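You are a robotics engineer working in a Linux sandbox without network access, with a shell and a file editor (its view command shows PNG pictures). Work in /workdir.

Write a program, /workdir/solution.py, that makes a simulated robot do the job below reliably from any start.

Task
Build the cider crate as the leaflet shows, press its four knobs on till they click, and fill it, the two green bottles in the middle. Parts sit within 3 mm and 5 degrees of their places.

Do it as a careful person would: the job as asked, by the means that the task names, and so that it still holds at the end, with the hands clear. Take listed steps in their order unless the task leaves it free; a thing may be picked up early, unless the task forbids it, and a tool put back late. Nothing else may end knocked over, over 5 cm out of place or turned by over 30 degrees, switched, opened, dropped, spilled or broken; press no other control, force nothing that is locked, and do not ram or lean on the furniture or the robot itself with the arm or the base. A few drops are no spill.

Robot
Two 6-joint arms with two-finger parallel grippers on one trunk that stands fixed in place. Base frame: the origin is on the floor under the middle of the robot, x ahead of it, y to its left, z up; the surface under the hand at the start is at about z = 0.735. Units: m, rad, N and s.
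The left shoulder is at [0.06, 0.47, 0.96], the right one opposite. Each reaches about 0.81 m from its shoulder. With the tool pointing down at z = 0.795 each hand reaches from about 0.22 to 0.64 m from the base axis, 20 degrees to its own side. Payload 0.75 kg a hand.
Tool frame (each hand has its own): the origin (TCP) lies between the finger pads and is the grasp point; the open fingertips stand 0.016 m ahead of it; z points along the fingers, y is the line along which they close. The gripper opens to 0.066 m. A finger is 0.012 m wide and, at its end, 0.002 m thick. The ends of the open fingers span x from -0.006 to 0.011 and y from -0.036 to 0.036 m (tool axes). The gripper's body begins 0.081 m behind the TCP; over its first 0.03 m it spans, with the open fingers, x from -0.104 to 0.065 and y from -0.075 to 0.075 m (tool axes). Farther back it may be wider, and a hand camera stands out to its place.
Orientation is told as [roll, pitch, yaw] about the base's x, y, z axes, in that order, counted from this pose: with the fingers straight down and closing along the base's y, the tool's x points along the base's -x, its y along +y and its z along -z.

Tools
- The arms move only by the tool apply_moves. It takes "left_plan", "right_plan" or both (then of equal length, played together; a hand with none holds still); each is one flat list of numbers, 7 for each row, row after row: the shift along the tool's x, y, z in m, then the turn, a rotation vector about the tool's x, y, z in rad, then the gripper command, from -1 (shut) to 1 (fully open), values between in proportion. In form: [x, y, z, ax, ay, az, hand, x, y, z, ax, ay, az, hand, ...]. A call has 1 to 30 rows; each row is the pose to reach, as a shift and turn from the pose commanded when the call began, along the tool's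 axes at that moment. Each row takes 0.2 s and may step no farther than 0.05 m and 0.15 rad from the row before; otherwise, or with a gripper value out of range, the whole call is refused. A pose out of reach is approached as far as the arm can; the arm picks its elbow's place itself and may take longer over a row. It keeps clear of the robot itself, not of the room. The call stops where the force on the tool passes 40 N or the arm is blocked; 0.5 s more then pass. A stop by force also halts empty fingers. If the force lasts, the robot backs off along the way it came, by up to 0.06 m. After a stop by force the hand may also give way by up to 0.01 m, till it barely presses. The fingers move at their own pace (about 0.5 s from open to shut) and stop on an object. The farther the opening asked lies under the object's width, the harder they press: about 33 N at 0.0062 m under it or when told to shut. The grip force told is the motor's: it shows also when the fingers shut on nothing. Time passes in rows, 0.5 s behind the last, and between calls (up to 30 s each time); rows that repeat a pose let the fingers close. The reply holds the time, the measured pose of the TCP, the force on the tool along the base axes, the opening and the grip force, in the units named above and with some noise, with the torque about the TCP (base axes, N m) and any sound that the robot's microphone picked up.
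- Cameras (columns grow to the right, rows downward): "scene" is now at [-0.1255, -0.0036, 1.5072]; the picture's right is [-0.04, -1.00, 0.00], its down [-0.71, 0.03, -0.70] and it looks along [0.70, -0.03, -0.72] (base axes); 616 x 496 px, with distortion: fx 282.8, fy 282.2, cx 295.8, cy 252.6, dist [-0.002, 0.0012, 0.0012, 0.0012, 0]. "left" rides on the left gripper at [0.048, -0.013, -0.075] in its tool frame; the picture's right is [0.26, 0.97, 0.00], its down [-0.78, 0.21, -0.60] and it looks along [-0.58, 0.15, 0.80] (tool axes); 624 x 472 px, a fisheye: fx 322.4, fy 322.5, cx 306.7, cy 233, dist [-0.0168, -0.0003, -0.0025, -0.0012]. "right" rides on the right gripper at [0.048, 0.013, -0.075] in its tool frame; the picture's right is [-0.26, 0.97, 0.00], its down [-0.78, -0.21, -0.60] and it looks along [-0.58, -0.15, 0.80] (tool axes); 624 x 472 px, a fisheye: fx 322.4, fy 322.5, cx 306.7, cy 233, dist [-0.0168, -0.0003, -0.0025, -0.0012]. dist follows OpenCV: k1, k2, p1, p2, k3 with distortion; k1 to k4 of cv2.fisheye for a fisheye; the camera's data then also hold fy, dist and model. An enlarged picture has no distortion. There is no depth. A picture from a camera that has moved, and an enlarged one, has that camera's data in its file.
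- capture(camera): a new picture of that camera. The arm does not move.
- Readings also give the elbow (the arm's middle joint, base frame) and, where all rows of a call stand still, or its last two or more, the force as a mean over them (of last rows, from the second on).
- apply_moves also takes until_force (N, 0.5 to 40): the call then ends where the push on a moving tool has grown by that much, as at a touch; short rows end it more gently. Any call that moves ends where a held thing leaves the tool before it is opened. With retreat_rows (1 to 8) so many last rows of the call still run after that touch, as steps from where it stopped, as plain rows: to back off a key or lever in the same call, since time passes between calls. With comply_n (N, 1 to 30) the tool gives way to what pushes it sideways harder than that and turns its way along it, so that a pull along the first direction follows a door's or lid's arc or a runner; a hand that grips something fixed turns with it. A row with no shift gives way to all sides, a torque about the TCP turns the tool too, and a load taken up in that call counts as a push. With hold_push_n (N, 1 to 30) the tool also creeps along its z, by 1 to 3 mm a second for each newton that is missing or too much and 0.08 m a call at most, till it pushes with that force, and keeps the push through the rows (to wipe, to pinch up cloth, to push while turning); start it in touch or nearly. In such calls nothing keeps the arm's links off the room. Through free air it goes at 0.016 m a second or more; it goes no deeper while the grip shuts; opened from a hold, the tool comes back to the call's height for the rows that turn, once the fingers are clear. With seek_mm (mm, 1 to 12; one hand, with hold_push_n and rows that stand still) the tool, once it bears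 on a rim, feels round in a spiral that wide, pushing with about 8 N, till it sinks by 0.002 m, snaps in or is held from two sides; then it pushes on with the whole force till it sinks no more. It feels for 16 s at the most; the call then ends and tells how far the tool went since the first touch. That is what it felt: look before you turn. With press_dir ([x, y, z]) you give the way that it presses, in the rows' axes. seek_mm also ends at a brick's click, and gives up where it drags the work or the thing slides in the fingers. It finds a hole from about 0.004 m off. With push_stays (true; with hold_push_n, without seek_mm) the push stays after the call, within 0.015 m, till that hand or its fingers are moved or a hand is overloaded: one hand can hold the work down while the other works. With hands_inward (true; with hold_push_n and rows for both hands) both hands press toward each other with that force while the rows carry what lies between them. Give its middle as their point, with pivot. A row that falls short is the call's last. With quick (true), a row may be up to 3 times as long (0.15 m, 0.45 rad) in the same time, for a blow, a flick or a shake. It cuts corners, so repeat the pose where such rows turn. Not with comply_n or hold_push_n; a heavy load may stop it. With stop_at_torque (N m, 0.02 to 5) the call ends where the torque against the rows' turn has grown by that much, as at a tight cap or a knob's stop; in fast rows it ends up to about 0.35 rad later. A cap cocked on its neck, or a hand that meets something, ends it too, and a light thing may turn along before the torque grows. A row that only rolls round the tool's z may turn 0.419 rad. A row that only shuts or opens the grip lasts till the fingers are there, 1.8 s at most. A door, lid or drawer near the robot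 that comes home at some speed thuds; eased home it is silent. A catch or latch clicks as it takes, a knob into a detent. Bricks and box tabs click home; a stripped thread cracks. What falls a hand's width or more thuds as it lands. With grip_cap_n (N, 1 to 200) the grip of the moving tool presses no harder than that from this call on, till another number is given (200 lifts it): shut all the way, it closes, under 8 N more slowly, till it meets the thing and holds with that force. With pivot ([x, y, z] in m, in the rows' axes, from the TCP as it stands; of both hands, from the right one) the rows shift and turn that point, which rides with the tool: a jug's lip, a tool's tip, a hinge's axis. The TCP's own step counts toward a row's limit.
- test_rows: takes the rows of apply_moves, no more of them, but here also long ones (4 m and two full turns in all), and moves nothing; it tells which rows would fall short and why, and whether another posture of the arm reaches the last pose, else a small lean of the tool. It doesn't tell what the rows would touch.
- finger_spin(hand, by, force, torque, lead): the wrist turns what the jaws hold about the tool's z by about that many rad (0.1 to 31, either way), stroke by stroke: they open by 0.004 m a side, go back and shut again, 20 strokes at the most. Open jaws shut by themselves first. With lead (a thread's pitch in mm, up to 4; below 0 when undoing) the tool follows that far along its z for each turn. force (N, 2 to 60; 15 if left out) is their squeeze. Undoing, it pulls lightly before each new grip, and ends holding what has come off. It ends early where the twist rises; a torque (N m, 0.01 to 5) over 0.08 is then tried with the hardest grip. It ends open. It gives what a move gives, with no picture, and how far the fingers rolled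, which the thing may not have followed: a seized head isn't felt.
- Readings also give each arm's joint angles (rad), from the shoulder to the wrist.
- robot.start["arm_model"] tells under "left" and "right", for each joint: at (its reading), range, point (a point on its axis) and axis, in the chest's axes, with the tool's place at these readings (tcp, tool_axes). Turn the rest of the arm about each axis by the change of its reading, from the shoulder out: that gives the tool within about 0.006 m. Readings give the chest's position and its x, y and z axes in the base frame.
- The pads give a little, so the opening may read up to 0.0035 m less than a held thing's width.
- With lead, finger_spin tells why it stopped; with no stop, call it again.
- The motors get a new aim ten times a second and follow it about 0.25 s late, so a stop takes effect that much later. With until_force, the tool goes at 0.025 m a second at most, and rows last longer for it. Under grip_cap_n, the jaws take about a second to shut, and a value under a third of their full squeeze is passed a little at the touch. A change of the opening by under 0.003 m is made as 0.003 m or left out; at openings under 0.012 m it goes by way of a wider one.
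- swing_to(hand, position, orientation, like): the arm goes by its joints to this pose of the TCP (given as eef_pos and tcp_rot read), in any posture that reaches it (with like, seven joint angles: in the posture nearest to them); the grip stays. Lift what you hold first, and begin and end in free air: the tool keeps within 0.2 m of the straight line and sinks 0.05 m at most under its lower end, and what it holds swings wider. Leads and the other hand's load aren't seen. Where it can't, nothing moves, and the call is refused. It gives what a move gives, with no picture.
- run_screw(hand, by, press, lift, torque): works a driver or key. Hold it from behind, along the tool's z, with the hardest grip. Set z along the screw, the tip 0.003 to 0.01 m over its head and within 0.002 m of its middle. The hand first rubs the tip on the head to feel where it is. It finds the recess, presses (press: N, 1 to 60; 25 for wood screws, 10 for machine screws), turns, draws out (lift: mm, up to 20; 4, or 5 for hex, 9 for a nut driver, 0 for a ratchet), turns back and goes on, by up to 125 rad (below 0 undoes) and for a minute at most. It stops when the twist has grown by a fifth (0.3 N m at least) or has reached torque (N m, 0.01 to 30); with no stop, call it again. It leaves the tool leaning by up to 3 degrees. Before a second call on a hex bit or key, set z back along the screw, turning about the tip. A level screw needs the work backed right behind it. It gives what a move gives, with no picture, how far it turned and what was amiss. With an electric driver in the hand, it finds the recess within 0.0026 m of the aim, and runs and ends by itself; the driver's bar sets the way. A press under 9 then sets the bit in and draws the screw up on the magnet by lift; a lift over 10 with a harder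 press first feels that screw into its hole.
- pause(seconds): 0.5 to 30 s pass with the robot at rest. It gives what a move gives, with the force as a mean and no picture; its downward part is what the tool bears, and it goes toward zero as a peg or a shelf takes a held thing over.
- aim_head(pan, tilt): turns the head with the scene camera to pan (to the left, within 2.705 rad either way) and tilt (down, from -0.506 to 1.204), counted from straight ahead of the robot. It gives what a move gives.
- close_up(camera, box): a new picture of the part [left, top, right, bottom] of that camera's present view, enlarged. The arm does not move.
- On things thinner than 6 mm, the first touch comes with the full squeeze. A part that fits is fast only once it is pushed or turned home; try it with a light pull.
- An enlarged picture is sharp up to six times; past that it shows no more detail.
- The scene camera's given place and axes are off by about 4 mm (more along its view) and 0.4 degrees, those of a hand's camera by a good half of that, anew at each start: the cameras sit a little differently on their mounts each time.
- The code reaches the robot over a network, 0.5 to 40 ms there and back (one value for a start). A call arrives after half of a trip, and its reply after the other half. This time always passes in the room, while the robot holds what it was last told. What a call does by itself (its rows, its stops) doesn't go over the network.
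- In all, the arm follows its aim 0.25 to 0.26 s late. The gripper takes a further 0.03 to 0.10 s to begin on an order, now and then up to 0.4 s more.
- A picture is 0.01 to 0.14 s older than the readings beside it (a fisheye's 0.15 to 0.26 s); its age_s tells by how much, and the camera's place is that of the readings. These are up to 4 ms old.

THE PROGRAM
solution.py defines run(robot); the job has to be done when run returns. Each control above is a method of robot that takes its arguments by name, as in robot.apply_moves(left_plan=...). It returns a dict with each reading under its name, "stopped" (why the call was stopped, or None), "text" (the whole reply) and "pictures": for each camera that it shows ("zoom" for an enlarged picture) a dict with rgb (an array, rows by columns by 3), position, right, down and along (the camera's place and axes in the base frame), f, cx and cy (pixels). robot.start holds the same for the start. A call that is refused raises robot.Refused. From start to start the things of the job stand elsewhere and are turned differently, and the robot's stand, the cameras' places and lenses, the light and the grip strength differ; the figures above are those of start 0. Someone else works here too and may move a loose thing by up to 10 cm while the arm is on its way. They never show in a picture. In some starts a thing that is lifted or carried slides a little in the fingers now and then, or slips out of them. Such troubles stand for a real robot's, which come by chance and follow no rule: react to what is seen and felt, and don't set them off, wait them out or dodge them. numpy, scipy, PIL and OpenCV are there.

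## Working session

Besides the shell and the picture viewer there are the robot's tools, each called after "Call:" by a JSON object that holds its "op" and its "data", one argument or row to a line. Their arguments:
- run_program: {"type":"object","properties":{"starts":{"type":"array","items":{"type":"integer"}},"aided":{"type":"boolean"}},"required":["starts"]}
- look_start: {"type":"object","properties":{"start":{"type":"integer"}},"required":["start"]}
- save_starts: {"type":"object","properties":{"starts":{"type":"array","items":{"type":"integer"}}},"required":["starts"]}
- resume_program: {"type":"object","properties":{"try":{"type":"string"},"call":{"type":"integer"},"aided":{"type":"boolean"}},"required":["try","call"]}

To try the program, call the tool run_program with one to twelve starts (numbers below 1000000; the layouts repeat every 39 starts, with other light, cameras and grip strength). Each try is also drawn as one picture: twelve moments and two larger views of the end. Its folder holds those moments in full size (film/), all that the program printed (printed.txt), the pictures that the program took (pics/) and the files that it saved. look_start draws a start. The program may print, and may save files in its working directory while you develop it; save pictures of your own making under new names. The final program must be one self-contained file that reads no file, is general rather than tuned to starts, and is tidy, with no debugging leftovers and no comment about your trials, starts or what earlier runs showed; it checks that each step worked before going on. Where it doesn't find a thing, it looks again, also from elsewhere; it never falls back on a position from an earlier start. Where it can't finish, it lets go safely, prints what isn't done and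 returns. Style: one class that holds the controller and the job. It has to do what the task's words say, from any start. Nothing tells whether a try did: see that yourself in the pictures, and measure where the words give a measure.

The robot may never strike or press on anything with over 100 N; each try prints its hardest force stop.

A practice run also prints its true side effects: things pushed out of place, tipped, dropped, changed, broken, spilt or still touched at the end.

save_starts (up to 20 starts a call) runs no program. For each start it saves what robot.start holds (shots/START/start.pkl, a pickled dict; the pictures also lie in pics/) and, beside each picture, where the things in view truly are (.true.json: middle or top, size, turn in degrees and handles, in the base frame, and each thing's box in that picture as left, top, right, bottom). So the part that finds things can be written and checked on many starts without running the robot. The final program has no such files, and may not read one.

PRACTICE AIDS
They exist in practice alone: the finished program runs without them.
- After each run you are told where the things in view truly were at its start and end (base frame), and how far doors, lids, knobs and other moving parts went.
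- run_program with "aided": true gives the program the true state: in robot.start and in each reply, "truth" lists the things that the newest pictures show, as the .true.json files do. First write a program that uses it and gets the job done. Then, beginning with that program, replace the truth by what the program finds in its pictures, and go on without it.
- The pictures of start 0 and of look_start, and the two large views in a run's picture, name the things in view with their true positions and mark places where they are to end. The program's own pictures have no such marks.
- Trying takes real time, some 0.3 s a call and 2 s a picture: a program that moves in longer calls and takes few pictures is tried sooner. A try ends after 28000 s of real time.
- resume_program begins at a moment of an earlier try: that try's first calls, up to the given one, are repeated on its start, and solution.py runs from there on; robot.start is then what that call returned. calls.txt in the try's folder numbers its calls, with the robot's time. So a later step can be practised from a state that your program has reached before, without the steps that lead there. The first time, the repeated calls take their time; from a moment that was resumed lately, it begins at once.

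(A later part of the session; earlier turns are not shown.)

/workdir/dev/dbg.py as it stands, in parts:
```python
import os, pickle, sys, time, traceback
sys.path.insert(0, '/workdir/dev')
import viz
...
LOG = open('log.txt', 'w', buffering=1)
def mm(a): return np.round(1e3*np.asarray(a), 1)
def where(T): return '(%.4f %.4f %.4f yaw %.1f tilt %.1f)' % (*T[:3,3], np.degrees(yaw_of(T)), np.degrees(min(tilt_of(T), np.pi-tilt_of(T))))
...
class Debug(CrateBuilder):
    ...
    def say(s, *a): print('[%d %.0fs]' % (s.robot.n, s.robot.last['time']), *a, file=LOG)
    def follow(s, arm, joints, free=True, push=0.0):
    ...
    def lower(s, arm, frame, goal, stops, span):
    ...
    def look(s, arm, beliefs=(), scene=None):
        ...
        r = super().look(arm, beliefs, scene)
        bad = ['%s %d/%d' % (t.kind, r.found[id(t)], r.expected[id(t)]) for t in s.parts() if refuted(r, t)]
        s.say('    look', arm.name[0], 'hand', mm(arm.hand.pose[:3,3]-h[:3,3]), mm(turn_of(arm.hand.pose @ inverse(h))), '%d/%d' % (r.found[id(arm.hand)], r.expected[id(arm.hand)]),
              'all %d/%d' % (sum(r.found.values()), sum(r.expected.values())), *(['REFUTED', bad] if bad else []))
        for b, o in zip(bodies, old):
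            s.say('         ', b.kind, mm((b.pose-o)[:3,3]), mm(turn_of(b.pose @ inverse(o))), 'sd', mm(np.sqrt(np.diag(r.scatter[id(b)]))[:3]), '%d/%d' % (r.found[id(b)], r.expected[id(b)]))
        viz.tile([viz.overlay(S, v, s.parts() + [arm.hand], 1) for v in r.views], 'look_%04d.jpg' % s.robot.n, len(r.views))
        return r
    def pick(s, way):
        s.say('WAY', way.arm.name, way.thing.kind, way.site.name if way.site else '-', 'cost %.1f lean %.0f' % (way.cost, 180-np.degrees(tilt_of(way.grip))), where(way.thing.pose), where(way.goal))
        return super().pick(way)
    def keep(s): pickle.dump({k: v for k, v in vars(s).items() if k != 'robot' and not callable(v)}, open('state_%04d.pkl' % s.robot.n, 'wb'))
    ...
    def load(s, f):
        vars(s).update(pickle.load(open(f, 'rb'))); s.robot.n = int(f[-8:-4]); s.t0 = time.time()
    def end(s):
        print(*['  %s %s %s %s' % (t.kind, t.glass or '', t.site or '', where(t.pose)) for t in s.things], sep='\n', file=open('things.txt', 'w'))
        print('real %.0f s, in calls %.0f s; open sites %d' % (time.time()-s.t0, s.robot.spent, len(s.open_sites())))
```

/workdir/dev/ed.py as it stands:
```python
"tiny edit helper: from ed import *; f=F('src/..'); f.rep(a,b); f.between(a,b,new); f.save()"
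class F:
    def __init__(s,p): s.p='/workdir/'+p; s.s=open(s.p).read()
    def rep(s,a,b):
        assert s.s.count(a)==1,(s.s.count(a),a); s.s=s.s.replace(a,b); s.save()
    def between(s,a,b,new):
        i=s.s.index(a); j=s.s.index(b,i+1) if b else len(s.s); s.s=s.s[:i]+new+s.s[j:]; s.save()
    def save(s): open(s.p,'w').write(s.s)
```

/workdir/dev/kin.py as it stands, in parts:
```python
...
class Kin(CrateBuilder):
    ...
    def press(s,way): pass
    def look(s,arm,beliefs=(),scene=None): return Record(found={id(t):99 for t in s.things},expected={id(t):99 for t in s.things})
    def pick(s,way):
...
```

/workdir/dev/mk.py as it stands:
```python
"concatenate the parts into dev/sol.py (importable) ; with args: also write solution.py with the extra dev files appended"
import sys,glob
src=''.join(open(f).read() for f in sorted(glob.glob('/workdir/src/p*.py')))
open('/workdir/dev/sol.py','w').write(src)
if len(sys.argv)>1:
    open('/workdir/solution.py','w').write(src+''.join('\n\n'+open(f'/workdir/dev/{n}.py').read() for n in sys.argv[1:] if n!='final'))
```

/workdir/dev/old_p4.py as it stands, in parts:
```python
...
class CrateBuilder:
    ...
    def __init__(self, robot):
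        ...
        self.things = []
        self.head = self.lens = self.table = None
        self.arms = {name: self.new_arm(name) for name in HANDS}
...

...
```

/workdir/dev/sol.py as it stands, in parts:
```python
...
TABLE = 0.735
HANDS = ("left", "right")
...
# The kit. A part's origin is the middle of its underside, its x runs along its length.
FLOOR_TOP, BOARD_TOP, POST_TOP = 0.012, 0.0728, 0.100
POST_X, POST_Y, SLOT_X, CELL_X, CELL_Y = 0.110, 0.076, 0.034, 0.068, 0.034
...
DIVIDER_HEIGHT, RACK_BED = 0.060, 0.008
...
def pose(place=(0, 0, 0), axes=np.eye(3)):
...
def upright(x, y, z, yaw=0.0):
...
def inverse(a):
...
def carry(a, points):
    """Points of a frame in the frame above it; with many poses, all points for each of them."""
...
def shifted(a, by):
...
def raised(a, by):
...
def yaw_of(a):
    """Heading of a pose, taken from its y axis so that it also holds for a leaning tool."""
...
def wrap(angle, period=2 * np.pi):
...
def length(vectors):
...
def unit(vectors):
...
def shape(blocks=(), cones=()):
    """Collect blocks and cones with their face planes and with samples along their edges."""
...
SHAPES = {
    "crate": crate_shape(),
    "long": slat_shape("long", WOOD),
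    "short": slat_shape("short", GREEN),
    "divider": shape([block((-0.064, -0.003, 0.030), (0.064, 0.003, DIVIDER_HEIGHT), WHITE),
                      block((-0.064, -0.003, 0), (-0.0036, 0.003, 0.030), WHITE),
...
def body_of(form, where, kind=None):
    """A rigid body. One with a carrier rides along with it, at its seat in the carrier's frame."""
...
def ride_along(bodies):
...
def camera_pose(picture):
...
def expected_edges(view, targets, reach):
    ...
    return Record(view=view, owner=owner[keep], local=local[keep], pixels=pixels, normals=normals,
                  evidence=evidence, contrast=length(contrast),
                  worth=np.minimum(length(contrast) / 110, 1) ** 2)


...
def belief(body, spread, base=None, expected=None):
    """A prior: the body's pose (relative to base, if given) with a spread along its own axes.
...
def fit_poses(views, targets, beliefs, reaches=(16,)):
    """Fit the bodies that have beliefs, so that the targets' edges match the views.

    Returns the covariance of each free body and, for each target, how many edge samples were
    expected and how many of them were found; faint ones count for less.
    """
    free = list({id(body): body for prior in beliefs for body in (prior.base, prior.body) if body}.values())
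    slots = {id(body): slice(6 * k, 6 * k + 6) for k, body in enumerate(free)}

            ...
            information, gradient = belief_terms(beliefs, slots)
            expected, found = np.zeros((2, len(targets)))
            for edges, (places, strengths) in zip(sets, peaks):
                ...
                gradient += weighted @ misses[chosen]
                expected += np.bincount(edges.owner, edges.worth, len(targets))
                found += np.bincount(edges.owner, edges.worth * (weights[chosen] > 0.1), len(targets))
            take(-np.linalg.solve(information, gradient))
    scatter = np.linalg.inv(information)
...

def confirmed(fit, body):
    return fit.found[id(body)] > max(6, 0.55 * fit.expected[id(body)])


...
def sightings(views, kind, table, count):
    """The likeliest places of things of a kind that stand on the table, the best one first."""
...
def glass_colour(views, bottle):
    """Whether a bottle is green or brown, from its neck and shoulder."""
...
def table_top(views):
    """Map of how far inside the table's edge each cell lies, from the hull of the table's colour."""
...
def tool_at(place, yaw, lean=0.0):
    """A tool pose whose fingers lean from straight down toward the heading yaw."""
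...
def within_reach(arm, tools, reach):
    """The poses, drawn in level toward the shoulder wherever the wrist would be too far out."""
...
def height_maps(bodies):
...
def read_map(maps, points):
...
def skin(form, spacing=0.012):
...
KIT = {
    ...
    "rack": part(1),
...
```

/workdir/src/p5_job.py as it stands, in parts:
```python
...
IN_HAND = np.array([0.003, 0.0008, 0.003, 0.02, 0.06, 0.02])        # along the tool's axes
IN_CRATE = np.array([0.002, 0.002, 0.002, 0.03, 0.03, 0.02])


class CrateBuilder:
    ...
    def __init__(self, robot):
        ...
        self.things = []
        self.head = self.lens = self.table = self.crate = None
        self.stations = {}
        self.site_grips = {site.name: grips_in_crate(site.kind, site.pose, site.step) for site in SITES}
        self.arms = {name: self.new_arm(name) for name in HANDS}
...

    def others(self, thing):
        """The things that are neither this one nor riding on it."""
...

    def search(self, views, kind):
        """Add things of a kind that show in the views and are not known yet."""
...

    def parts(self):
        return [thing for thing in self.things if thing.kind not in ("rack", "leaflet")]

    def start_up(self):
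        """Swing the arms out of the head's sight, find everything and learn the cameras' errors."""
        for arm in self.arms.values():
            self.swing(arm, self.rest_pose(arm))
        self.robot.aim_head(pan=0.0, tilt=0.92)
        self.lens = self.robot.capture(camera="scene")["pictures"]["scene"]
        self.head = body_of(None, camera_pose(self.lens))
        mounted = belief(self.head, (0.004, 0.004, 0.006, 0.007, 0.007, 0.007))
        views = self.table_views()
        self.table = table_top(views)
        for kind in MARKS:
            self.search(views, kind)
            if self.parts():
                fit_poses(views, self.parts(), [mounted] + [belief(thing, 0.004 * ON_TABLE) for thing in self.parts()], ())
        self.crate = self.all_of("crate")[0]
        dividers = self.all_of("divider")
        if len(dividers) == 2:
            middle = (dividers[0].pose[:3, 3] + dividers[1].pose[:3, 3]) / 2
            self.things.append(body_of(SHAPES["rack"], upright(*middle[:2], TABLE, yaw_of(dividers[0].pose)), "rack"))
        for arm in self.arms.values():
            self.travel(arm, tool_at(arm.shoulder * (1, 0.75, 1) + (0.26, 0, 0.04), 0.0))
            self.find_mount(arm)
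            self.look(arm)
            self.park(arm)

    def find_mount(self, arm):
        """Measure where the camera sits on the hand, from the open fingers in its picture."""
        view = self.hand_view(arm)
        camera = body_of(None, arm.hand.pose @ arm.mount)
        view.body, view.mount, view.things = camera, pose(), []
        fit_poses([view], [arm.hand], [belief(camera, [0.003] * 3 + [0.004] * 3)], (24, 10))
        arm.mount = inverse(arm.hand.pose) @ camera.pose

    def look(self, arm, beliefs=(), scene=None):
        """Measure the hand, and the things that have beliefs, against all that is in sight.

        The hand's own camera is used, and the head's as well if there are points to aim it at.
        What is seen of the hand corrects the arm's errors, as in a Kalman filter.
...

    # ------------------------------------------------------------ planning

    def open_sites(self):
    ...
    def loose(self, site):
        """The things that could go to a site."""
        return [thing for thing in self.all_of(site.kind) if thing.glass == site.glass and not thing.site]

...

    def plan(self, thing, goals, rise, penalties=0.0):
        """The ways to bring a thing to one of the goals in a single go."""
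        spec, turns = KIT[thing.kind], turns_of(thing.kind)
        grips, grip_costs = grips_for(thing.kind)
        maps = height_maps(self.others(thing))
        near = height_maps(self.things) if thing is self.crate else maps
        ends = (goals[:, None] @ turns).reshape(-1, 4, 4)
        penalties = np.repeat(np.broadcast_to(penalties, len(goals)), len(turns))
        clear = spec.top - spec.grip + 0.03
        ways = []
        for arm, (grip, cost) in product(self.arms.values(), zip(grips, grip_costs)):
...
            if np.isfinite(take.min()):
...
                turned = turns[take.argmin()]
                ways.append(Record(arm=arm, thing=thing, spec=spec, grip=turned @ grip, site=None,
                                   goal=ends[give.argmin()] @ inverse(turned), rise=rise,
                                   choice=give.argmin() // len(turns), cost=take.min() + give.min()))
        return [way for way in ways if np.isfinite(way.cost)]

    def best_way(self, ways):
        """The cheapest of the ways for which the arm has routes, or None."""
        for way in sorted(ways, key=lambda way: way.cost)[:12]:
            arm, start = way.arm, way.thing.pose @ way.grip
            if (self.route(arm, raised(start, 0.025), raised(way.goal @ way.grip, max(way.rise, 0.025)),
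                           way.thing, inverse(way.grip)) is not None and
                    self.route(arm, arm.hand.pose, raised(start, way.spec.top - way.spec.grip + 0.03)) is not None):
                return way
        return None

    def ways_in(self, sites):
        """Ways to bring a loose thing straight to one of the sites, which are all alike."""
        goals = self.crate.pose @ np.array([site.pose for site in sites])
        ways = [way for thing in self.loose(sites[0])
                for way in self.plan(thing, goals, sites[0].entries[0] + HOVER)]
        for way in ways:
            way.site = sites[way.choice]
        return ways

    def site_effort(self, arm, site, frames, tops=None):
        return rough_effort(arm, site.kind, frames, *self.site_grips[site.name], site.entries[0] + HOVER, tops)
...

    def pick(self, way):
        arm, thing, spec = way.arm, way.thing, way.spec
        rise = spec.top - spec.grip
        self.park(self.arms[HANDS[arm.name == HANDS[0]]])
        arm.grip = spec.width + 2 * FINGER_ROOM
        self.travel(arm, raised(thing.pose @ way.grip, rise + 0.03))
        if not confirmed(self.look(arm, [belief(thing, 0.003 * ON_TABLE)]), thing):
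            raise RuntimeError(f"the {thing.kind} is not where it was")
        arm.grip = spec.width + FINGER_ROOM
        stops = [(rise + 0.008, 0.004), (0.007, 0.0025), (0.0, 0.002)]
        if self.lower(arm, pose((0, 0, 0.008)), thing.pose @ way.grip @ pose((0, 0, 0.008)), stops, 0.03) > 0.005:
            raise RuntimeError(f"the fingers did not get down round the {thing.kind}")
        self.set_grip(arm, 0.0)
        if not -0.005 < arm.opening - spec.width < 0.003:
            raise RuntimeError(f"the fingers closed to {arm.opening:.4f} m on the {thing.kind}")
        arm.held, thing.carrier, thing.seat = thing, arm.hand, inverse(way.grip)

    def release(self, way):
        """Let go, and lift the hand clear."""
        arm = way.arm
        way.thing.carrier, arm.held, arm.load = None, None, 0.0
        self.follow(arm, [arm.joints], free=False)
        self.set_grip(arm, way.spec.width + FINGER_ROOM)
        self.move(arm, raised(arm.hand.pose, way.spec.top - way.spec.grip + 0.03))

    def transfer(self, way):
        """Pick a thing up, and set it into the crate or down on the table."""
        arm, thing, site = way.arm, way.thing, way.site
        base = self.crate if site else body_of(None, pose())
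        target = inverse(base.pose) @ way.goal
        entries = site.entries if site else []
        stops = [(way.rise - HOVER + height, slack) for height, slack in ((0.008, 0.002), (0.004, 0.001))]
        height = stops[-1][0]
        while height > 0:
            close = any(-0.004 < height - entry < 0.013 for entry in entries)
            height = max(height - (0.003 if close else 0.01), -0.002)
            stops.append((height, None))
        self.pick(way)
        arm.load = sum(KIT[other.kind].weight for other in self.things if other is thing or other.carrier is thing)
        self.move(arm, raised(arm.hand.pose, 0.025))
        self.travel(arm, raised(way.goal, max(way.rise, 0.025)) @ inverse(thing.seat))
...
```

View /workdir/v/a.png

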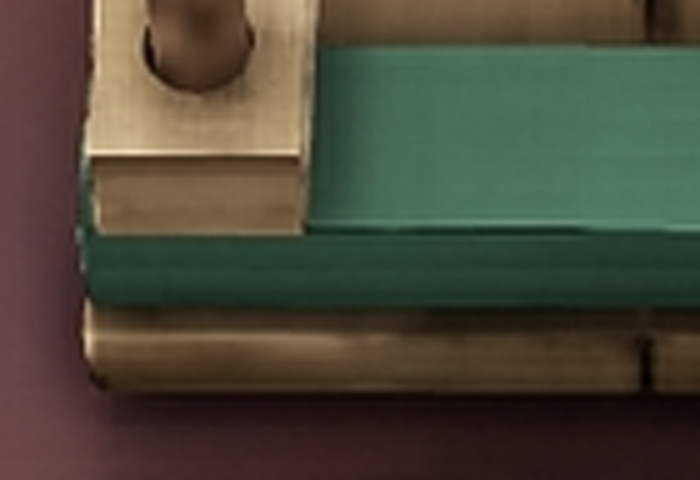

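```bash
cd /workdir && python - <<'E'
import sys; sys.path.insert(0,'/workdir/dev')
from ed import *
f=F('src/p1_geometry.py')
f.rep("FLOOR_TOP, BOARD_TOP, POST_TOP = 0.012, 0.0728, 0.100","FLOOR_TOP, BOARD_TOP, POST_TOP = 0.014, 0.0735, 0.100")
f.rep('''                  evidence=evidence, contrast=length(contrast),
''','''                  evidence=evidence, contrast=length(contrast), across=unit(aside),
''')
f.between('''    Returns the covariance of each free body and''','''    free = list(''','''    Returns the covariance of each free body and, for each target, how many edge samples were
    expected and how many of them were found. Those counts are matrices, by the direction in
    which the samples hold the target; faint samples count for less.
    """
''')
f.rep("expected, found = np.zeros((2, len(targets)))","expected, found = np.zeros((2, len(targets), 3, 3))")
f.rep('''                expected += np.bincount(edges.owner, edges.worth, len(targets))
                found += np.bincount(edges.owner, edges.worth * (weights[chosen] > 0.1), len(targets))
''','''                holds = np.einsum("n,ni,nj->nij", edges.worth, edges.across, edges.across)
                np.add.at(expected, edges.owner, holds)
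                np.add.at(found, edges.owner, holds * (weights[chosen] > 0.1)[:, None, None])
''')
f.between("\n\ndef confirmed(fit, body):",None,'''
def agreement(fit, body):
    """The share of a body's edges that were found, in the direction in which it is least."""
    found, expected = (counts[id(body)] + 3 * np.eye(3) for counts in (fit.found, fit.expected))
    return np.linalg.eigvals(np.linalg.solve(expected, found)).real.min()


def confirmed(fit, body):
    found, expected = np.trace(fit.found[id(body)]), np.trace(fit.expected[id(body)])
    return found > max(6, 0.5 * expected) and agreement(fit, body) > 0.42


def refuted(fit, body):
    return agreement(fit, body) < 0.33
''')
f=F('dev/dbg.py')
f.rep("def mm(a)","def sc(r, t): return '%d/%d %.2f' % (np.trace(r.found[id(t)]), np.trace(r.expected[id(t)]), agreement(r, t))\ndef mm(a)")
f.rep("'%s %d/%d' % (t.kind, r.found[id(t)], r.expected[id(t)])","t.kind + ' ' + sc(r, t)")
f.rep("'%d/%d' % (r.found[id(arm.hand)], r.expected[id(arm.hand)]),","sc(r, arm.hand),")
f.rep("(sum(r.found.values()), sum(r.expected.values()))","(np.trace(sum(r.found.values())), np.trace(sum(r.expected.values())))")
f.rep("'%d/%d' % (r.found[id(b)], r.expected[id(b)]))","sc(r, b))")
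E
python dev/mk.py && cat > dev/u6.py <<'E'
"agreement of right and wrong poses on saved survey pictures"
import sys,pickle,collections; sys.path[:0]=['/workdir/dev']
from sol import *
R=collections.defaultdict(list); W=collections.defaultdict(list); rng=np.random.default_rng(0)
for s in range(0,12,2):
    d=pickle.load(open(f'sv/{s}.pkl','rb')); L,_=pickle.load(open(f'lay/{s}.pkl','rb'))
    b=CrateBuilder.__new__(CrateBuilder); b.things=[body_of(SHAPES[g or k],P,k) for k,g,P in L]; b.arms={}
    b.head=body_of(None,camera_pose(d['scene'])); views=[b.view(p,b.head,pose()) for p in d['zooms']]
    fit=fit_poses(views,b.parts(),[belief(b.head,(.004,.004,.006,.007,.007,.007))]+[belief(t,.004*ON_TABLE) for t in b.parts()])
    for t in b.parts():
        R[t.kind].append(agreement(fit,t)); P=t.pose
        t.pose=P@pose((rng.choice([-1,1])*rng.uniform(.02,.06),0,0)); g=fit_poses(views,[t],[belief(t,.003*ON_TABLE)])
        W[t.kind].append(agreement(g,t)); t.pose=P
for k in R: print(k,'right',np.percentile(R[k],(0,10,50)).round(2),'wrong',np.percentile(W[k],(50,90,100)).round(2))
E
OMP_NUM_THREADS=1 python dev/u6.py
```

```text
crate right [0.81 0.84 0.88] wrong [0.21 0.26 0.31]
long right [0.81 0.91 0.93] wrong [0.14 0.24 0.33]
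short right [0.93 0.95 0.98] wrong [0.15 0.33 0.35]
divider right [0.86 0.87 0.9 ] wrong [0.28 0.35 0.36]
bottle right [0.53 0.63 0.78] wrong [0.19 0.65 0.94]
knob right [0.79 0.8  0.86] wrong [0.12 0.18 1.  ]
```

```bash
cd /workdir && python - <<'E'
import sys; sys.path.insert(0,'/workdir/dev')
from ed import *
f=F('src/p5_job.py')
f.rep('''        self.head = self.lens = self.table = self.crate = None
        self.stations = {}
''','''        self.crate = body_of(SHAPES["crate"], pose(), "crate")
        self.head = self.lens = self.table = None
        self.stations = {}
        self.fresh = False                  # whether nothing has been moved since the last survey
        self.setbacks = 0                   # since the last part went into its place
''')
f.between("    def search(self, views, kind):","    def find_mount(self, arm):",'''    def parts(self):
        return [thing for thing in self.things if thing.kind not in ("rack", "leaflet")]

    def forget(self, thing):
        self.things[:] = self.others(thing)

    def settle(self, views, thing, spread, reach=16):
        """Fit one thing on the table, with whatever rides on it, to the views."""
        group = [other for other in self.things if other is thing or other.carrier is thing]
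        ride_along(group)
        return fit_poses(views, group, [belief(thing, spread * ON_TABLE)], (reach,))

    def search(self, views, kind):
        """Add things of a kind that show in the views and are not known yet."""
        if len(self.all_of(kind)) == KIT[kind].count:
            return
        beds = (RACK_BED, 0.0) if kind == "divider" else (0.0,)
        for bed, place in product(beds, sightings(views, kind, self.table, KIT[kind].count + 3)):
            thing = body_of(SHAPES.get(kind, SHAPES["brown"]), raised(place, bed), kind)
            tops = height_maps([other for other in self.things if other.kind != "rack"])[0]
            self.things.append(thing)
            if kind == "bottle":
                thing.glass = glass_colour(views, thing)
                thing.shape = SHAPES[thing.glass]
            if kind == "leaflet":
                self.settle(views, thing, 0.006 * np.array([5, 1, 1, 1, 1, 1]), 50)
            fit = self.settle(views, thing, 0.006)
            inside = carry(thing.pose, 0.8 * thing.shape.points)
            if not confirmed(fit, thing) or (inside[:, 2] < read_map(tops, inside)).mean() > 0.1:
                self.forget(thing)
            if len(self.all_of(kind)) == KIT[kind].count:
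                break

    def find_crate(self, views):
        """Find the crate by its colour, or else near where it was, with what is built on it."""
        last, group = self.crate.pose, [thing for thing in self.things if thing.carrier is self.crate]
        self.forget(self.crate)
        places = sightings(views, "crate", self.table, 3)
        self.things += [self.crate, *group]
        shifts = sorted(product(np.arange(-0.12, 0.13, 0.03), repeat=2), key=length)
        for place in places + [shifted(last, (x, y, 0)) for x, y in shifts if group]:
            self.crate.pose = upright(*place[:3, 3], yaw_of(last) + wrap(yaw_of(place) - yaw_of(last), np.pi))
            self.settle(views, self.crate, 0.012, 36)
            if confirmed(self.settle(views, self.crate, 0.003), self.crate):
                return
        self.crate.pose = last
        ride_along(self.things)
        raise RuntimeError("the crate is not to be seen")

    def missing(self):
        return [kind for kind in PHASES if len(self.all_of(kind)) < KIT[kind].count]

    def survey(self):
        """Check the whole table from the head, and look for whatever is gone or not yet known."""
        for arm in self.arms.values():
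            self.park(arm)
        views = self.table_views()
        if self.table is None:
            self.table = table_top(views)
        for thing in self.parts():
            if not thing.carrier and thing is not self.crate and refuted(self.settle(views, thing, 0.003), thing):
                self.forget(thing)
        self.search(views, "leaflet")
        if not self.all_of("crate") or not (self.crate.carrier or confirmed(self.settle(views, self.crate, 0.003), self.crate)):
            self.find_crate(views)
        for kind in ("long", "short", "divider", "bottle", "knob"):
            self.search(views, kind)
            standing = [thing for thing in self.parts() if not thing.carrier]
            fit_poses(views, self.parts(), [self.head_belief] + [belief(thing, 0.004 * ON_TABLE) for thing in standing], ())
        self.place_rack()
        self.fresh = True

    def place_rack(self):
        """The rack is known by the two dividers that stand in it."""
        places = [thing.pose for thing in self.all_of("divider") if not thing.carrier]
        if len(places) == 2 and length((places[0] - places[1])[:3, 3]) < 0.06:
            self.things[:] = [thing for thing in self.things if thing.kind != "rack"]
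            middle = (places[0] + places[1])[:2, 3] / 2
            self.things.append(body_of(SHAPES["rack"], upright(*middle, TABLE, yaw_of(places[0])), "rack"))

    def look_around(self):
        """Search with the hands' cameras for what the head cannot see."""
        for (x, y), arm in product(LOOKOUTS, sorted(self.arms.values(), key=lambda arm: arm.shoulder[1])):
            if self.missing():
                self.park(self.other(arm))
                self.travel(arm, tool_at((x, y * np.sign(arm.shoulder[1]), 1.0), 0.0, 0.15))
                views = self.look(arm).views
                for kind in self.missing():
                    self.search(views, kind)
        if self.missing():
            raise RuntimeError(f"a {self.missing()[0]} is not to be found")

    def start_up(self):
        """Swing the arms out of the head's sight, find the things and learn the cameras' errors."""
        for arm in self.arms.values():
            self.swing(arm, self.rest_pose(arm))
        self.robot.aim_head(pan=0.0, tilt=0.92)
        self.lens = self.robot.capture(camera="scene")["pictures"]["scene"]
        self.head = body_of(None, camera_pose(self.lens))
        self.head_belief = belief(self.head, (0.004, 0.004, 0.006, 0.007, 0.007, 0.007))
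        self.survey()
        for arm in self.arms.values():
            self.travel(arm, tool_at(arm.shoulder * (1, 0.75, 1) + (0.26, 0, 0.04), 0.0))
            self.find_mount(arm)
            self.look(arm)
            self.park(arm)

''')
f.rep("self.head = self.lens = self.table = None","self.head = self.head_belief = self.lens = self.table = None")
f.rep("IN_CRATE = np.array([0.002, 0.002, 0.002, 0.03, 0.03, 0.02])\n","IN_CRATE = np.array([0.002, 0.002, 0.002, 0.03, 0.03, 0.02])\nLOOKOUTS = [(0.47, 0.3), (0.44, 0.5), (0.42, 0.12), (0.3, 0.35)]     # on either side of the table\n")
f.rep('''    def others(self, thing):''','''    def other(self, arm):
        return self.arms[HANDS[arm.name == HANDS[0]]]

    def others(self, thing):''')
f.rep('''    # ------------------------------------------------------------ planning
''','''    def check(self, fit, needed):
        """Make sure that a look showed the needed things, and left none of the others in doubt."""
        for thing in self.parts():
            if any(thing is other for other in needed):
                gone = refuted(fit, thing) or not (self.fresh or confirmed(fit, thing))
            else:
                gone = (not self.fresh and not thing.carrier and refuted(fit, thing) and
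                        refuted(self.settle(fit.views, thing, 0.003), thing))
            if gone:
                if not thing.carrier and thing is not self.crate:
                    self.forget(thing)
                raise RuntimeError(f"a {thing.kind} is not where it was")

    # ------------------------------------------------------------ planning
''')
f.between("    def plan(self, thing, goals","    def ways_in(self, sites):",'''    def plan(self, thing, goals, rise, penalties=0.0):
        """The ways to bring a thing to one of the goals in a single go; if it is held, in that grip."""
        spec, turns = KIT[thing.kind], turns_of(thing.kind)
        maps = height_maps(self.others(thing))
        near = height_maps(self.things) if thing is self.crate else maps
        ends = (goals[:, None] @ turns).reshape(-1, 4, 4)
        penalties = np.repeat(np.broadcast_to(penalties, len(goals)), len(turns))
        clear, holds = spec.top - spec.grip + 0.03, []
        for arm in self.arms.values():
            if arm.held is thing:
                holds.append((arm, inverse(thing.seat), 0.0))
            elif not thing.carrier:
                for grip, cost in zip(*grips_for(thing.kind)):
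                    take = self.effort(arm, spec, thing.pose @ turns @ grip, cost, clear, near)
                    holds += [(arm, turns[take.argmin()] @ grip, take.min())] * bool(np.isfinite(take.min()))
        ways = []
        for arm, grip, cost in holds:
            give = self.effort(arm, spec, ends @ grip, penalties, max(rise, clear), maps)
            ways.append(Record(arm=arm, thing=thing, spec=spec, grip=grip, site=None, goal=ends[give.argmin()],
                               rise=rise, choice=give.argmin() // len(turns), cost=cost + give.min()))
        return [way for way in ways if np.isfinite(way.cost)]

    def clearance(self, thing):
        """How far a thing has to rise straight up to be clear of what is round it."""
        points = carry(thing.pose, skin(thing.shape))
        return max(0.025, (read_map(height_maps(self.others(thing))[1], points) - points[:, 2]).max() + HOVER)

    def best_way(self, ways):
        """The cheapest of the ways for which the arm has routes, or None.

        After setbacks chance has a say as well, so that a way that fails is not tried for ever.
        """
        luck = np.random.default_rng(self.setbacks).random(len(ways)) * max(self.setbacks - 1, 0)
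        for index in np.argsort([way.cost for way in ways] + luck)[:12]:
            way = ways[index]
            arm, start = way.arm, way.thing.pose @ way.grip
            legs = [(raised(start, 0 if arm.held else self.clearance(way.thing)),
                     raised(way.goal @ way.grip, max(way.rise, 0.025)), way.thing, inverse(way.grip))]
            legs += [(arm.hand.pose, raised(start, way.spec.top - way.spec.grip + 0.03))] * (not arm.held)
            if all(self.route(arm, *leg) is not None for leg in legs):
                return way
        return None

''')
f.between("    def pick(self, way):",None,'''    def pick(self, way):
        """Grip a thing and lift it clear."""
        arm, thing, spec = way.arm, way.thing, way.spec
        rise, pads = spec.top - spec.grip, pose((0, 0, 0.008))
        arm.grip = spec.width + 2 * FINGER_ROOM
        self.travel(arm, raised(thing.pose @ way.grip, rise + 0.03))
        self.check(self.look(arm, [belief(thing, 0.003 * ON_TABLE)]), [thing])
        arm.grip = spec.width + FINGER_ROOM
        stops = [(rise + 0.008, 0.004), (0.007, 0.0025), (0.0, 0.002)]
        if self.lower(arm, pads, thing.pose @ way.grip @ pads, stops, 0.03) > 0.005:
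            raise RuntimeError(f"the fingers did not get down round a {thing.kind}")
        self.set_grip(arm, 0.0)
        if not -0.005 < arm.opening - spec.width < 0.003:
            raise RuntimeError(f"the fingers closed to {arm.opening:.4f} m on a {thing.kind}")
        lift = self.clearance(thing)
        arm.held, thing.carrier, thing.seat = thing, arm.hand, inverse(way.grip)
        arm.load = sum(KIT[other.kind].weight for other in self.things if other is thing or other.carrier is thing)
        self.move(arm, raised(arm.hand.pose, lift))

    def release(self, arm):
        """Let go, and lift the hand clear."""
        spec = KIT[arm.held.kind]
        arm.held.carrier, arm.held, arm.load = None, None, 0.0
        self.follow(arm, [arm.joints], free=False)
        self.set_grip(arm, spec.width + FINGER_ROOM)
        self.move(arm, raised(arm.hand.pose, spec.top - spec.grip + 0.03))

    def set_down(self, way, base, target):
        """Measure the held thing over its target on the base, and ease it down; again if it sticks."""
        arm, thing = way.arm, way.thing
        entries = way.site.entries if way.site else []
        stops = [(way.rise - HOVER + height, slack) for height, slack in ((0.008, 0.002), (0.004, 0.001 if entries else 0.002))]
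        height = stops[-1][0]
        while height > 0:
            close = any(-0.004 < height - entry < 0.013 for entry in entries)
            height = max(height - (0.003 if close else 0.01), -0.002)
            stops.append((height, None))
        bodies = [thing, base] if way.site else [thing]
        for _ in range(4):
            for doubt in (1, 4):
                beliefs = [belief(arm.hand, doubt * IN_HAND, thing)] + [belief(body, 0.002 * ON_TABLE) for body in bodies[1:]]
                fit = self.look(arm, beliefs, np.concatenate([carry(body.pose, body.shape.points) for body in bodies]))
                if confirmed(fit, thing):
                    break
            self.check(fit, bodies if way.site else [])
            if self.lower(arm, thing.seat, base.pose @ target, stops, thing.shape.high[0]) < 0.005:
                return
            self.move(arm, raised(base.pose @ target, way.rise) @ inverse(thing.seat))
        raise RuntimeError(f"a {thing.kind} does not go down")

    def press(self, arm):
        pass

    def transfer(self, way):
        """Take a thing to its place in the crate, or to a spot on the table."""
        arm, thing, site = way.arm, way.thing, way.site
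        base = self.crate if site else body_of(None, pose())
        target = inverse(base.pose) @ way.goal
        self.park(self.other(arm))
        if not arm.held:
            self.pick(way)
        self.travel(arm, raised(way.goal, max(way.rise, 0.025)) @ inverse(thing.seat))
        self.set_down(way, base, target)
        if site and site.kind == "knob":
            self.press(arm)
        thing.pose = base.pose @ target
        self.release(arm)
        self.fresh = False
        beliefs = [belief(thing, IN_CRATE, base), belief(base, 0.002 * ON_TABLE)] if site else [belief(thing, 0.003 * ON_TABLE)]
        fit = self.look(arm, beliefs, np.concatenate([carry(part.pose, part.shape.points) for part in self.parts()]))
        if site:
            thing.carrier, thing.seat, thing.site = base, target, site.name
            self.setbacks = 0
        ride_along(self.things)
        self.check(fit, [])

    def recover(self):
        """After trouble: let go of what is not held well, lift the hands clear and look anew."""
        for arm in self.arms.values():
            thing = arm.held
            if thing and arm.opening < 0.6 * KIT[thing.kind].width:
                thing.carrier, arm.held, arm.load = None, None, 0.0
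                thing.pose = upright(*thing.pose[:2, 3], TABLE, yaw_of(thing.pose))
                ride_along(self.things)
            if not arm.held:
                self.set_grip(arm, max(arm.grip, arm.opening + FINGER_ROOM))
            lift = self.clearance(arm.held) if arm.held else 0.05
            if arm.hand.pose[2, 3] < TABLE + 0.25:
                self.move(arm, within_reach(arm, raised(arm.hand.pose, lift), 0.592))
        self.survey()

    # ------------------------------------------------------------ the order of work

    def take(self, ways):
        way = self.best_way(ways)
        if way:
            self.transfer(way)
        return bool(way)

    def set_aside(self, things, keep_clear=()):
        sites = self.open_sites()
        if not self.take([way for thing in things for way in self.ways_aside(
                thing, [site for site in sites if site.kind == thing.kind], keep_clear)]):
            raise RuntimeError(f"there is no way to move a {things[0].kind}")

    def advance(self):
        """Do the next single thing that the job needs."""
        self.look_around()
        sites = self.open_sites()
        sites = [site for site in sites if site.step == sites[0].step]
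        phase = PHASES[sites[0].kind]
        if phase not in self.stations:
            self.choose_stations()
        station = self.stations[phase]
        off = inverse(station) @ self.crate.pose
        if self.crate.carrier or length(off[:3, 3]) > 0.015 or abs(wrap(yaw_of(off), np.pi)) > 0.12:
            blocking = [other for other in self.others(self.crate)
                        if other.kind in HANDLING and in_the_way(self.crate, station, other)]
            if blocking:
                self.set_aside(blocking, [station])
            elif not self.take(self.plan(self.crate, station[None], HOVER)):
                raise RuntimeError("there is no way to move the crate")
            return
        if sites[0].kind == "bottle":
            stock = np.mean([thing.pose[:3, 3] for site in sites for thing in self.loose(site)], 0)
            shoulder = min((arm.shoulder for arm in self.arms.values()), key=lambda point: length(point - stock))
            sites = [max(sites, key=lambda site: length((self.crate.pose @ site.pose)[:3, 3] - shoulder))]
        if not self.take(self.ways_in(sites)):
            self.set_aside(self.loose(sites[0]))
''')
f.rep('''        """The things that could go to a site."""
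        return [thing for thing in self.all_of(site.kind) if thing.glass == site.glass and not thing.site]''','''        """The things that could go to a site; one that is in hand comes before all others."""
        things = [thing for thing in self.all_of(site.kind) if thing.glass == site.glass and not thing.site]
        return [thing for thing in things if thing.carrier] or things''')
f=F('dev/dbg.py')
f.rep("    def pick(s, way):","    def transfer(s, way):")
f.rep("return super().pick(way)","return super().transfer(way)")
f.rep("""        vars(s).update(pickle.load(open(f, 'rb'))); s.robot.n = int(f[-8:-4]); s.t0 = time.time()
""","""        vars(s).update(pickle.load(open(f, 'rb'))); s.robot.n = int(f[-8:-4]); s.t0 = time.time()
        s.site_grips = {site.name: grips_in_crate(site.kind, site.pose, site.step) for site in SITES}
        s.head_belief = s.head_belief or belief(s.head, (0.004, 0.004, 0.006, 0.007, 0.007, 0.007))
        for t in s.things:
            t.shape = SHAPES[t.glass or t.kind]
            if t.site: t.seat[2,3] = [x.pose[2,3] for x in SITES if x.name == t.site][0]
        ride_along(s.things)
    def survey(s):
        old = list(s.things); P = [t.pose for t in old]
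        try: super().survey()
        finally: s.say('SURVEY new', [(t.kind, where(t.pose)) for t in s.things if not any(t is o for o in old)] if old else len(s.things), 'gone', [(o.kind, where(p)) for o, p in zip(old, P) if not any(t is o for t in s.things)],
                       'moved', [(o.kind, mm((o.pose-p)[:2,3]).tolist()) for o, p in zip(old, P) if length((o.pose-p)[:2,3]) > .003 and not o.carrier], 'missing', s.missing())
""")
E
cat > dev/x3.py <<'E'
RESUME, UNTIL = '017_start0/state_0322.pkl', None
class X(Debug):
    def press(s, arm):
        q = arm.joints.copy(); site = s.crate.pose[2,3] + WALL_TOP
        for push in (4, 8, 12, 16, 20, 24, 28, 32):
            r = s.follow(arm, [q], free=False, push=push); s.say('PRESS', push, 'knob %.1f' % (1e3*(arm.held.pose[2,3]-site)), arm.force)
            if 'click' in r['text']: break
def run(robot):
    b=X(robot); troubles=0
    try:
        if RESUME: b.load('/workdir/runs/'+RESUME)
        else: b.start_up()
        while b.open_sites() and b.open_sites()[0].kind!=UNTIL:
            try: b.advance()
            except RuntimeError as e:
                troubles+=1; b.setbacks+=1
                if troubles>3: raise
                b.recover()
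        b.keep()
    except Exception: print(traceback.format_exc()[-500:])
    finally: b.end()
E
python - <<'E'
import sys; sys.path.insert(0,'/workdir/dev')
from ed import *
f=F('dev/kin.py')
f.rep("return Record(found={id(t):99 for t in s.things},expected={id(t):99 for t in s.things})","return Record(found={id(t):99*np.eye(3) for t in s.things},expected={id(t):99*np.eye(3) for t in s.things})")
E
python dev/mk.py dbg x3 && OMP_NUM_THREADS=1 python dev/kin.py 0 | cut -c1-700
```

```text
0 29s 23 worst 6.7 LONG>0:1.9(0.276 -0.002 -89)(0.440 -0.525 180) LONG>20:2.3(0.373 0.043 -86)(0.465 -0.625 -150) CRATE<42:6.7(0.518 0.027 -96)(0.348 -0.016 -0)!0.551 di>12:0.5 di>12:0.6 sh<10:0.9 sh<20:1.2 lo>0:0.1 lo<0:0.1 sh<0:0.6 sh<20:1.3 lo>0:0.0 lo<0:0.1 kn>0:0.3 kn>12:0.4 kn>12:0.7 kn>34:1.8 bo>38:0.7 bo>30:0.4 bo>30:0.4 bo>20:0.2 bo>30:0.4 bo>30:0.4
```

Call:
{"op": "resume_program", "data": {
  "try": "017_start0",
  "call": 322
}}

```text
start 0: the program ran to its end; ended at 1040 s after 405 calls; force stops 0; side effects: porch crate bottle4 is still touched; picture: runs/018_start0/film.png
truly, at the start (base frame, m): crate floor middle [0.517, 0.026, 0.785], turned -96.0 degrees; short slat middle [0.532, 0.208, 0.744], turned 0.0 degrees; long slat middle [0.273, 0.27, 0.744], turned -93.0 degrees; short slat middle [0.516, 0.261, 0.744], turned 1.0 degrees; long slat middle [0.351, 0.31, 0.744], turned 105.0 degrees; short slat middle [0.52, 0.312, 0.744], turned 0.0 degrees; long slat middle [0.277, -0.005, 0.744], turned -88.0 degrees; short slat middle [0.598, 0.43, 0.744], turned -78.0 degrees; long slat middle [0.374, 0.042, 0.744], turned -86.0 degrees; cross divider middle [0.34, -0.18, 0.773], turned 0.0 degrees; cross divider middle [0.34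, -0.23, 0.773], turned 0.0 degrees; stubby cider bottle middle [0.464, -0.202, 0.82], turned -102.0 degrees; stubby apple juice bottle middle [0.511, -0.296, 0.82], turned -77.0 degrees; stubby cider bottle middle [0.471, -0.39, 0.82], turned 147.0 degrees; stubby cider bottle middle [0.58, -0.191, 0.82], turned -66.0 degrees; stubby apple juice bottle middle [0.608, -0.301, 0.82], turned 98.0 degrees
truly, at the end (base frame, m): crate floor middle [0.362, -0.021, 0.785], turned 179.0 degrees; short slat middle [0.472, -0.023, 0.758], turned -91.0 degrees; long slat middle [0.361, -0.097, 0.812], turned 179.0 degrees; short slat middle [0.252, -0.02, 0.794], turned -90.0 degrees; long slat middle [0.363, 0.055, 0.776], turned 179.0 degrees; short slat middle [0.472, -0.023, 0.794], turned -91.0 degrees; long slat middle [0.361, -0.097, 0.776], turned 179.0 degrees; short slat middle [0.251, -0.019, 0.758], turned -91.0 degrees; long slat middle [0.362, 0.055, 0.812], turned -1.0 degrees; cross divider middle [0.396, -0.021, 0.779], turned 89.0 degrees; cross divider middle [0.328, -0.02, 0.779], turned 89.0 degrees; stubby cider bottle middle [0.294, 0.013, 0.834], turned -43.0 degrees; stubby apple juice bottle middle [0.364, 0.012, 0.834], turned -17.0 degrees; stubby cider bottle middle [0.432, -0.055, 0.834], turned 117.0 degrees; stubby cider bottle middle [0.58, -0.191, 0.82], turned -66.0 degrees; stubby apple juice bottle middle [0.372, -0.056, 0.927], turned 97.0 degrees
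y", line 1673, in transfer
    return super().transfer(way)
           ~~~~~~~~~~~~~~~~^^^^^
  File "solution.py", line 1561, in transfer
    self.set_down(way, base, target)
    ~~~~~~~~~~~~~^^^^^^^^^^^^^^^^^^^
  File "solution.py", line 1543, in set_down
    self.check(fit, bodies if way.site else [])
    ~~~~~~~~~~^^^^^^^^^^^^^^^^^^^^^^^^^^^^^^^^^
  File "solution.py", line 1378, in check
    raise RuntimeError(f"a {thing.kind} is not where it was")
RuntimeError: a bottle is not where it was

real 1025 s, in calls 982 s; open sites 2
```

```bash
cd /workdir && dev/lg 018 322 900 ' rows | ROWS ' 170 | sed -E 's/(WAY.*lean [0-9]+) .*/\1/; s/ sd \[[^]]*\]//; s/hand \[[^]]*\] \[[^]]*\]//' | head -120
```

```text
[322 482s] WAY left short (3, -0.11, 0) cost 1.9 lean 30
[325 490s] look l  25/31 0.77 all 196/204
[325 490s] short [0.3 0. 0.] [-0. 0. -2.5] 96/96 1.00
[329 495s] lower 4 calls, ends [0.3 0.1 -1.] [6.4 6.7 7.3]
[335 504s] look l  14/37 0.44 all 1217/1614 REFUTED ['bottle 4/17 0.31']
[335 504s] crate [-0.9 -0.3 0.] [0. 0. -1.6] 230/324 0.65
[335 504s] short [-1.8 0. 2.1] [-14.2 6.4 -16.7] 140/157 0.76
[348 519s] lower 13 calls, ends [0.7 0.1 -0.2] [4.3 -0.2 0.6]
[353 523s] look l  36/58 0.58 all 1875/2277 REFUTED ['bottle 53/117 0.22']
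[353 523s] crate [1.6 0.4 0.] [0. -0. 2.9] 266/336 0.71
[353 523s] short [1.3 0.7 0.5] [4.3 -0.5 3.6] 115/160 0.64
[353 523s] WAY left long (4, 0, -0.076) cost 0.0 lean 0
[356 533s] look l  22/27 0.78 all 136/141
[356 533s] long [-0.6 -0.5 0.] [-0. 0. -0.6] 114/114 1.00
[359 536s] lower 3 calls, ends [-1. -1. -0.5] [-2.1 1.3 -4.9]
[365 546s] look l  7/23 0.36 all 1035/1369 REFUTED ['bottle 2/15 0.29']
[365 546s] crate [-0.8 -0.5 -0.] [0. 0. 0.2] 198/238 0.78
[365 546s] long [-0.4 0.1 1.8] [-4.9 2.5 4.9] 150/170 0.87
[377 560s] lower 12 calls, ends [0.3 -0.6 1.4] [-4.7 -1.6 2.8]
[382 563s] look l  18/39 0.38 all 1651/1963 REFUTED ['bottle 28/70 0.25']
[382 563s] crate [1.4 -0.1 0.] [0. -0. -1.] 217/262 0.80
[382 563s] long [0.5 0.3 1.] [6.6 6.7 -1.4] 159/162 0.97
[382 563s] WAY left long (4, 0, 0.076) cost 5.0 lean 40
[384 570s] look l  27/32 0.74 all 161/167
[384 570s] long [-0.3 -0.3 -0.] [0. -0. -1.9] 134/135 0.99
[390 577s] lower 6 calls, ends [0.5 -0.6 0.5] [-0.5 1.6 3.5]
[396 586s] look l  6/20 0.40 all 735/1074 REFUTED ['short 0/17 0.17']
[396 586s] crate [-0.9 -0.1 0.] [-0. -0. 0.4] 155/227 0.35
[396 586s] long [-0.4 0.9 -1.] [7. 0.3 -2.4] 62/94 0.57
[396 586s] TROUBLE RuntimeError('a crate is not where it was')
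[403 597s] SURVEY new [] gone [] moved [] missing []
[403 597s] WAY left long (4, 0, 0.076) cost 1.7 lean 40
[407 608s] look l  5/20 0.32 all 705/1034 REFUTED ['short 0/22 0.14']
[407 608s] crate [-0.7 -0.2 -0.] [0. -0. -0.3] 147/200 0.53
[407 608s] long [-0.7 0.4 0.4] [-8.8 2.5 4.6] 70/95 0.63
[419 623s] lower 12 calls, ends [-0.6 0.4 -0.2] [7.2 2.3 0.7]
[424 627s] look l  18/35 0.52 all 1157/1563 REFUTED ['crate 148/245 0.27', 'short 0/19 0.15', 'short 3/23 0.20']
[424 627s] crate [0.3 0.4 -0.] [0. 0. -3.1] 148/245 0.27
[424 627s] long [-0. 0.6 0.] [-6.7 1.5 -2.9] 71/75 0.94
[424 627s] WAY right knob (5, 0.11, 0.076) cost 0.3 lean 0
[429 644s] look r  24/30 0.82 all 185/285 REFUTED ['knob 0/29 0.15']
[429 644s] knob [0. 0. 0.] [-0. -0. -0.] 0/29 0.15
[429 644s] TROUBLE RuntimeError('a knob is not where it was')
[437 654s] SURVEY new [('knob', '(0.3421 -0.3596 0.7350 yaw 0.0 tilt 0.0)')] gone [] moved [] missing []
[437 654s] WAY right knob (5, 0.11, 0.076) cost 0.4 lean 0
[440 664s] look r  21/27 0.76 all 336/560 REFUTED ['bottle 6/26 0.19', 'bottle 0/13 0.22', 'bottle 12/30 0.23']
[440 664s] knob [-0.1 -0.1 0.] [0. -0. 0.] 29/29 1.00
[443 667s] lower 3 calls, ends [-1.4 -0.7 0.2] [-0.5 -1.5 -5.3]
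[449 677s] look r  11/21 0.47 all 824/1285 REFUTED ['long 15/52 0.32', 'short 21/105 0.21', 'short 19/66 0.31']
[449 677s] crate [-0.5 -0.3 -0.] [0. 0. -0.6] 180/278 0.49
[449 677s] knob [-1. -0.5 1.3] [-0. -1.6 -2.7] 14/29 0.50
[451 677s] look r  11/21 0.47 all 817/1281 REFUTED ['short 22/105 0.23', 'short 19/66 0.31']
[451 677s] crate [0. 0. -0.] [0. 0. 0.] 177/277 0.49
[451 677s] knob [-0.1 -0.1 -0.] [-2.2 0.3 0.4] 13/26 0.55
[457 685s] lower 6 calls, ends [0.2 -0.2 1.6] [0.8 0.2 2.]
[458 686s] PRESS 4 knob 1.5 [-1.1 -3.1 10.8]
[459 688s] PRESS 8 knob 0.9 [-0.7 -2.7 14.]
[460 689s] PRESS 12 knob -0.6 [4.4 5.5 2.9]
[461 690s] PRESS 16 knob -0.6 [6.2 8.1 7.9]
[462 691s] PRESS 20 knob -0.6 [2.7 5.1 9.1]
[463 692s] PRESS 24 knob -0.7 [5.2 7.3 13.3]
[464 693s] PRESS 28 knob -0.7 [4.1 6.3 18.7]
 ~~ call 465 heard: snap ['stopped', 'text', 'time', 'chest position', 'chest axes', 'head pan, tilt', 'heard', 'pictures']
[465 694s] PRESS 32 knob -0.9 [3.6 3.8 20.1]
[470 698s] look r  21/40 0.49 all 1016/1492 REFUTED ['short 22/107 0.21', 'short 11/67 0.17']
[470 698s] crate [-0.1 -0. -0.] [0. 0. -0.9] 173/256 0.45
[470 698s] knob [0.1 -0.5 -0.4] [-1.6 -2.9 -0.9] 26/51 0.49
[470 698s] WAY right knob (5, -0.11, 0.076) cost 0.5 lean 12
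[472 704s] look r  25/30 0.77 all 80/97
[472 704s] knob [-0. 0.1 -0.] [-0. -0. -0.] 29/31 0.95
[475 708s] lower 3 calls, ends [-1.4 -0.5 -0.1] [4.3 -3.8 7.6]
[481 717s] look r  17/32 0.54 all 1084/1567 REFUTED ['short 19/70 0.29', 'bottle 20/49 0.32', 'bottle 38/78 0.24']
[481 717s] crate [-0.4 -0.1 -0.] [0. 0. -0.] 198/276 0.63
[481 717s] knob [0.7 0.3 0.1] [5.9 -19.2 6.1] 29/40 0.70
[487 724s] lower 6 calls, ends [2.7 2.5 2.8] [-0.8 -11. 8.5]
[488 725s] PRESS 4 knob 1.0 [-2.9 -4.2 3.4]
[489 726s] PRESS 8 knob 1.1 [4.4 3.5 -0.7]
[490 728s] PRESS 12 knob 0.9 [12.9 10.3 3.6]
[491 729s] PRESS 16 knob 0.9 [7.6 6.5 5.9]
[492 730s] PRESS 20 knob 0.8 [10.1 8. 8.6]
 ~~ call 493 heard: snap ['stopped', 'text', 'time', 'chest position', 'chest axes', 'head pan, tilt', 'heard', 'pictures']
[493 731s] PRESS 24 knob -0.2 [9.7 6.3 13.]
[494 732s] PRESS 28 knob -0.4 [10.3 7.8 16.7]
[495 733s] PRESS 32 knob -1.6 [8.2 5.6 20.5]
[500 737s] look r  25/42 0.64 all 1181/1678 REFUTED ['short 18/70 0.29', 'short 75/113 0.30', 'short 8/60 0.15', 'bottle 10/35 0.26']
[500 737s] crate [-2.4 -0.2 -0.] [0. 0. -1.8] 192/239 0.66
[500 737s] knob [-2.6 -0.6 -0.] [2.4 -3.4 -1.8] 52/74 0.64
[500 737s] WAY right knob (5, 0.11, -0.076) cost 0.7 lean 12
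[503 746s] look r  25/29 0.82 all 56/62
[503 746s] knob [0.1 0.5 -0.] [-0. 0. -0.] 30/32 0.92
[506 750s] lower 3 calls, ends [-1.1 0.9 -0.1] [1.2 -4.3 1.7]
[512 761s] look r  11/19 0.50 all 570/942 REFUTED ['short 17/79 0.23', 'short 11/60 0.20']
[512 761s] crate [-0.1 -0. -0.] [-0. -0. 0.5] 70/130 0.49
[512 761s] knob [-0.7 0.9 1.9] [-19.4 -0.9 0.3] 17/28 0.66
[522 773s] lower 10 calls, ends [-0.1 0.7 1.7] [4.2 0.8 1.8]
[523 774s] PRESS 4 knob 1.4 [-0.8 -2.2 8.4]
[524 775s] PRESS 8 knob 1.4 [-2.2 -4.4 9.6]
[525 776s] PRESS 12 knob 1.3 [0. -1.1 13.8]
 ~~ call 526 heard: snap ['stopped', 'text', 'time', 'chest position', 'chest axes', 'head pan, tilt', 'heard', 'pictures']
[526 777s] PRESS 16 knob -1.4 [1. 3.5 16.5]
[527 778s] PRESS 20 knob -1.7 [5.4 14.5 9.8]
[528 780s] PRESS 24 knob -1.6 [-4.5 -7.2 23.3]
[529 781s] PRESS 28 knob -1.9 [1.7 5.3 31.]
[530 782s] PRESS 32 knob -2.1 [1.1 2.2 33.7]
[535 786s] look r  21/29 0.64 all 725/1123 REFUTED ['short 25/85 0.29', 'short 9/60 0.16', 'bottle 25/57 0.26', 'knob 23/58 0.31']
[535 786s] crate [-0.1 -0.5 -0.] [0. -0. 4.8] 82/130 0.51
[535 786s] knob [-0.4 -1.3 -0.4] [0.3 -1.1 4.8] 23/58 0.31
[535 786s] WAY right knob (5, -0.11, -0.076) cost 1.7 lean 42
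[538 794s] look r  15/16 0.93 all 109/157
[538 794s] knob [-0.5 1.3 -0.] [0. 0. -0.] 28/33 0.78
[543 800s] lower 5 calls, ends [0.7 0.5 0.1] [1. -1.1 -0.2]
[549 810s] look r  16/27 0.47 all 726/1117 REFUTED ['short 20/70 0.30', 'short 10/60 0.17', 'bottle 2/14 0.28']
[549 810s] crate [-0.5 -0.5 -0.] [0. 0. -1.9] 115/166 0.53
[549 810s] knob [2.2 2.7 -0.9] [-0.5 -5.4 -3.1] 19/37 0.45
[558 821s] lower 9 calls, ends [1.2 0.4 0.4] [-1.9 -5.4 -1.2]
[559 822s] PRESS 4 knob 0.1 [-7.4 -9.3 7.9]
[560 823s] PRESS 8 knob 0.2 [10.1 11. 1.]
 ~~ call 561 heard: snap ['stopped', 'text', 'time', 'chest position', 'chest axes', 'head pan, tilt', 'heard', 'pictures']
[561 824s] PRESS 12 knob -0.8 [10.6 11.9 6.5]
[562 826s] PRESS 16 knob -0.8 [-8. -9.8 21.9]
```

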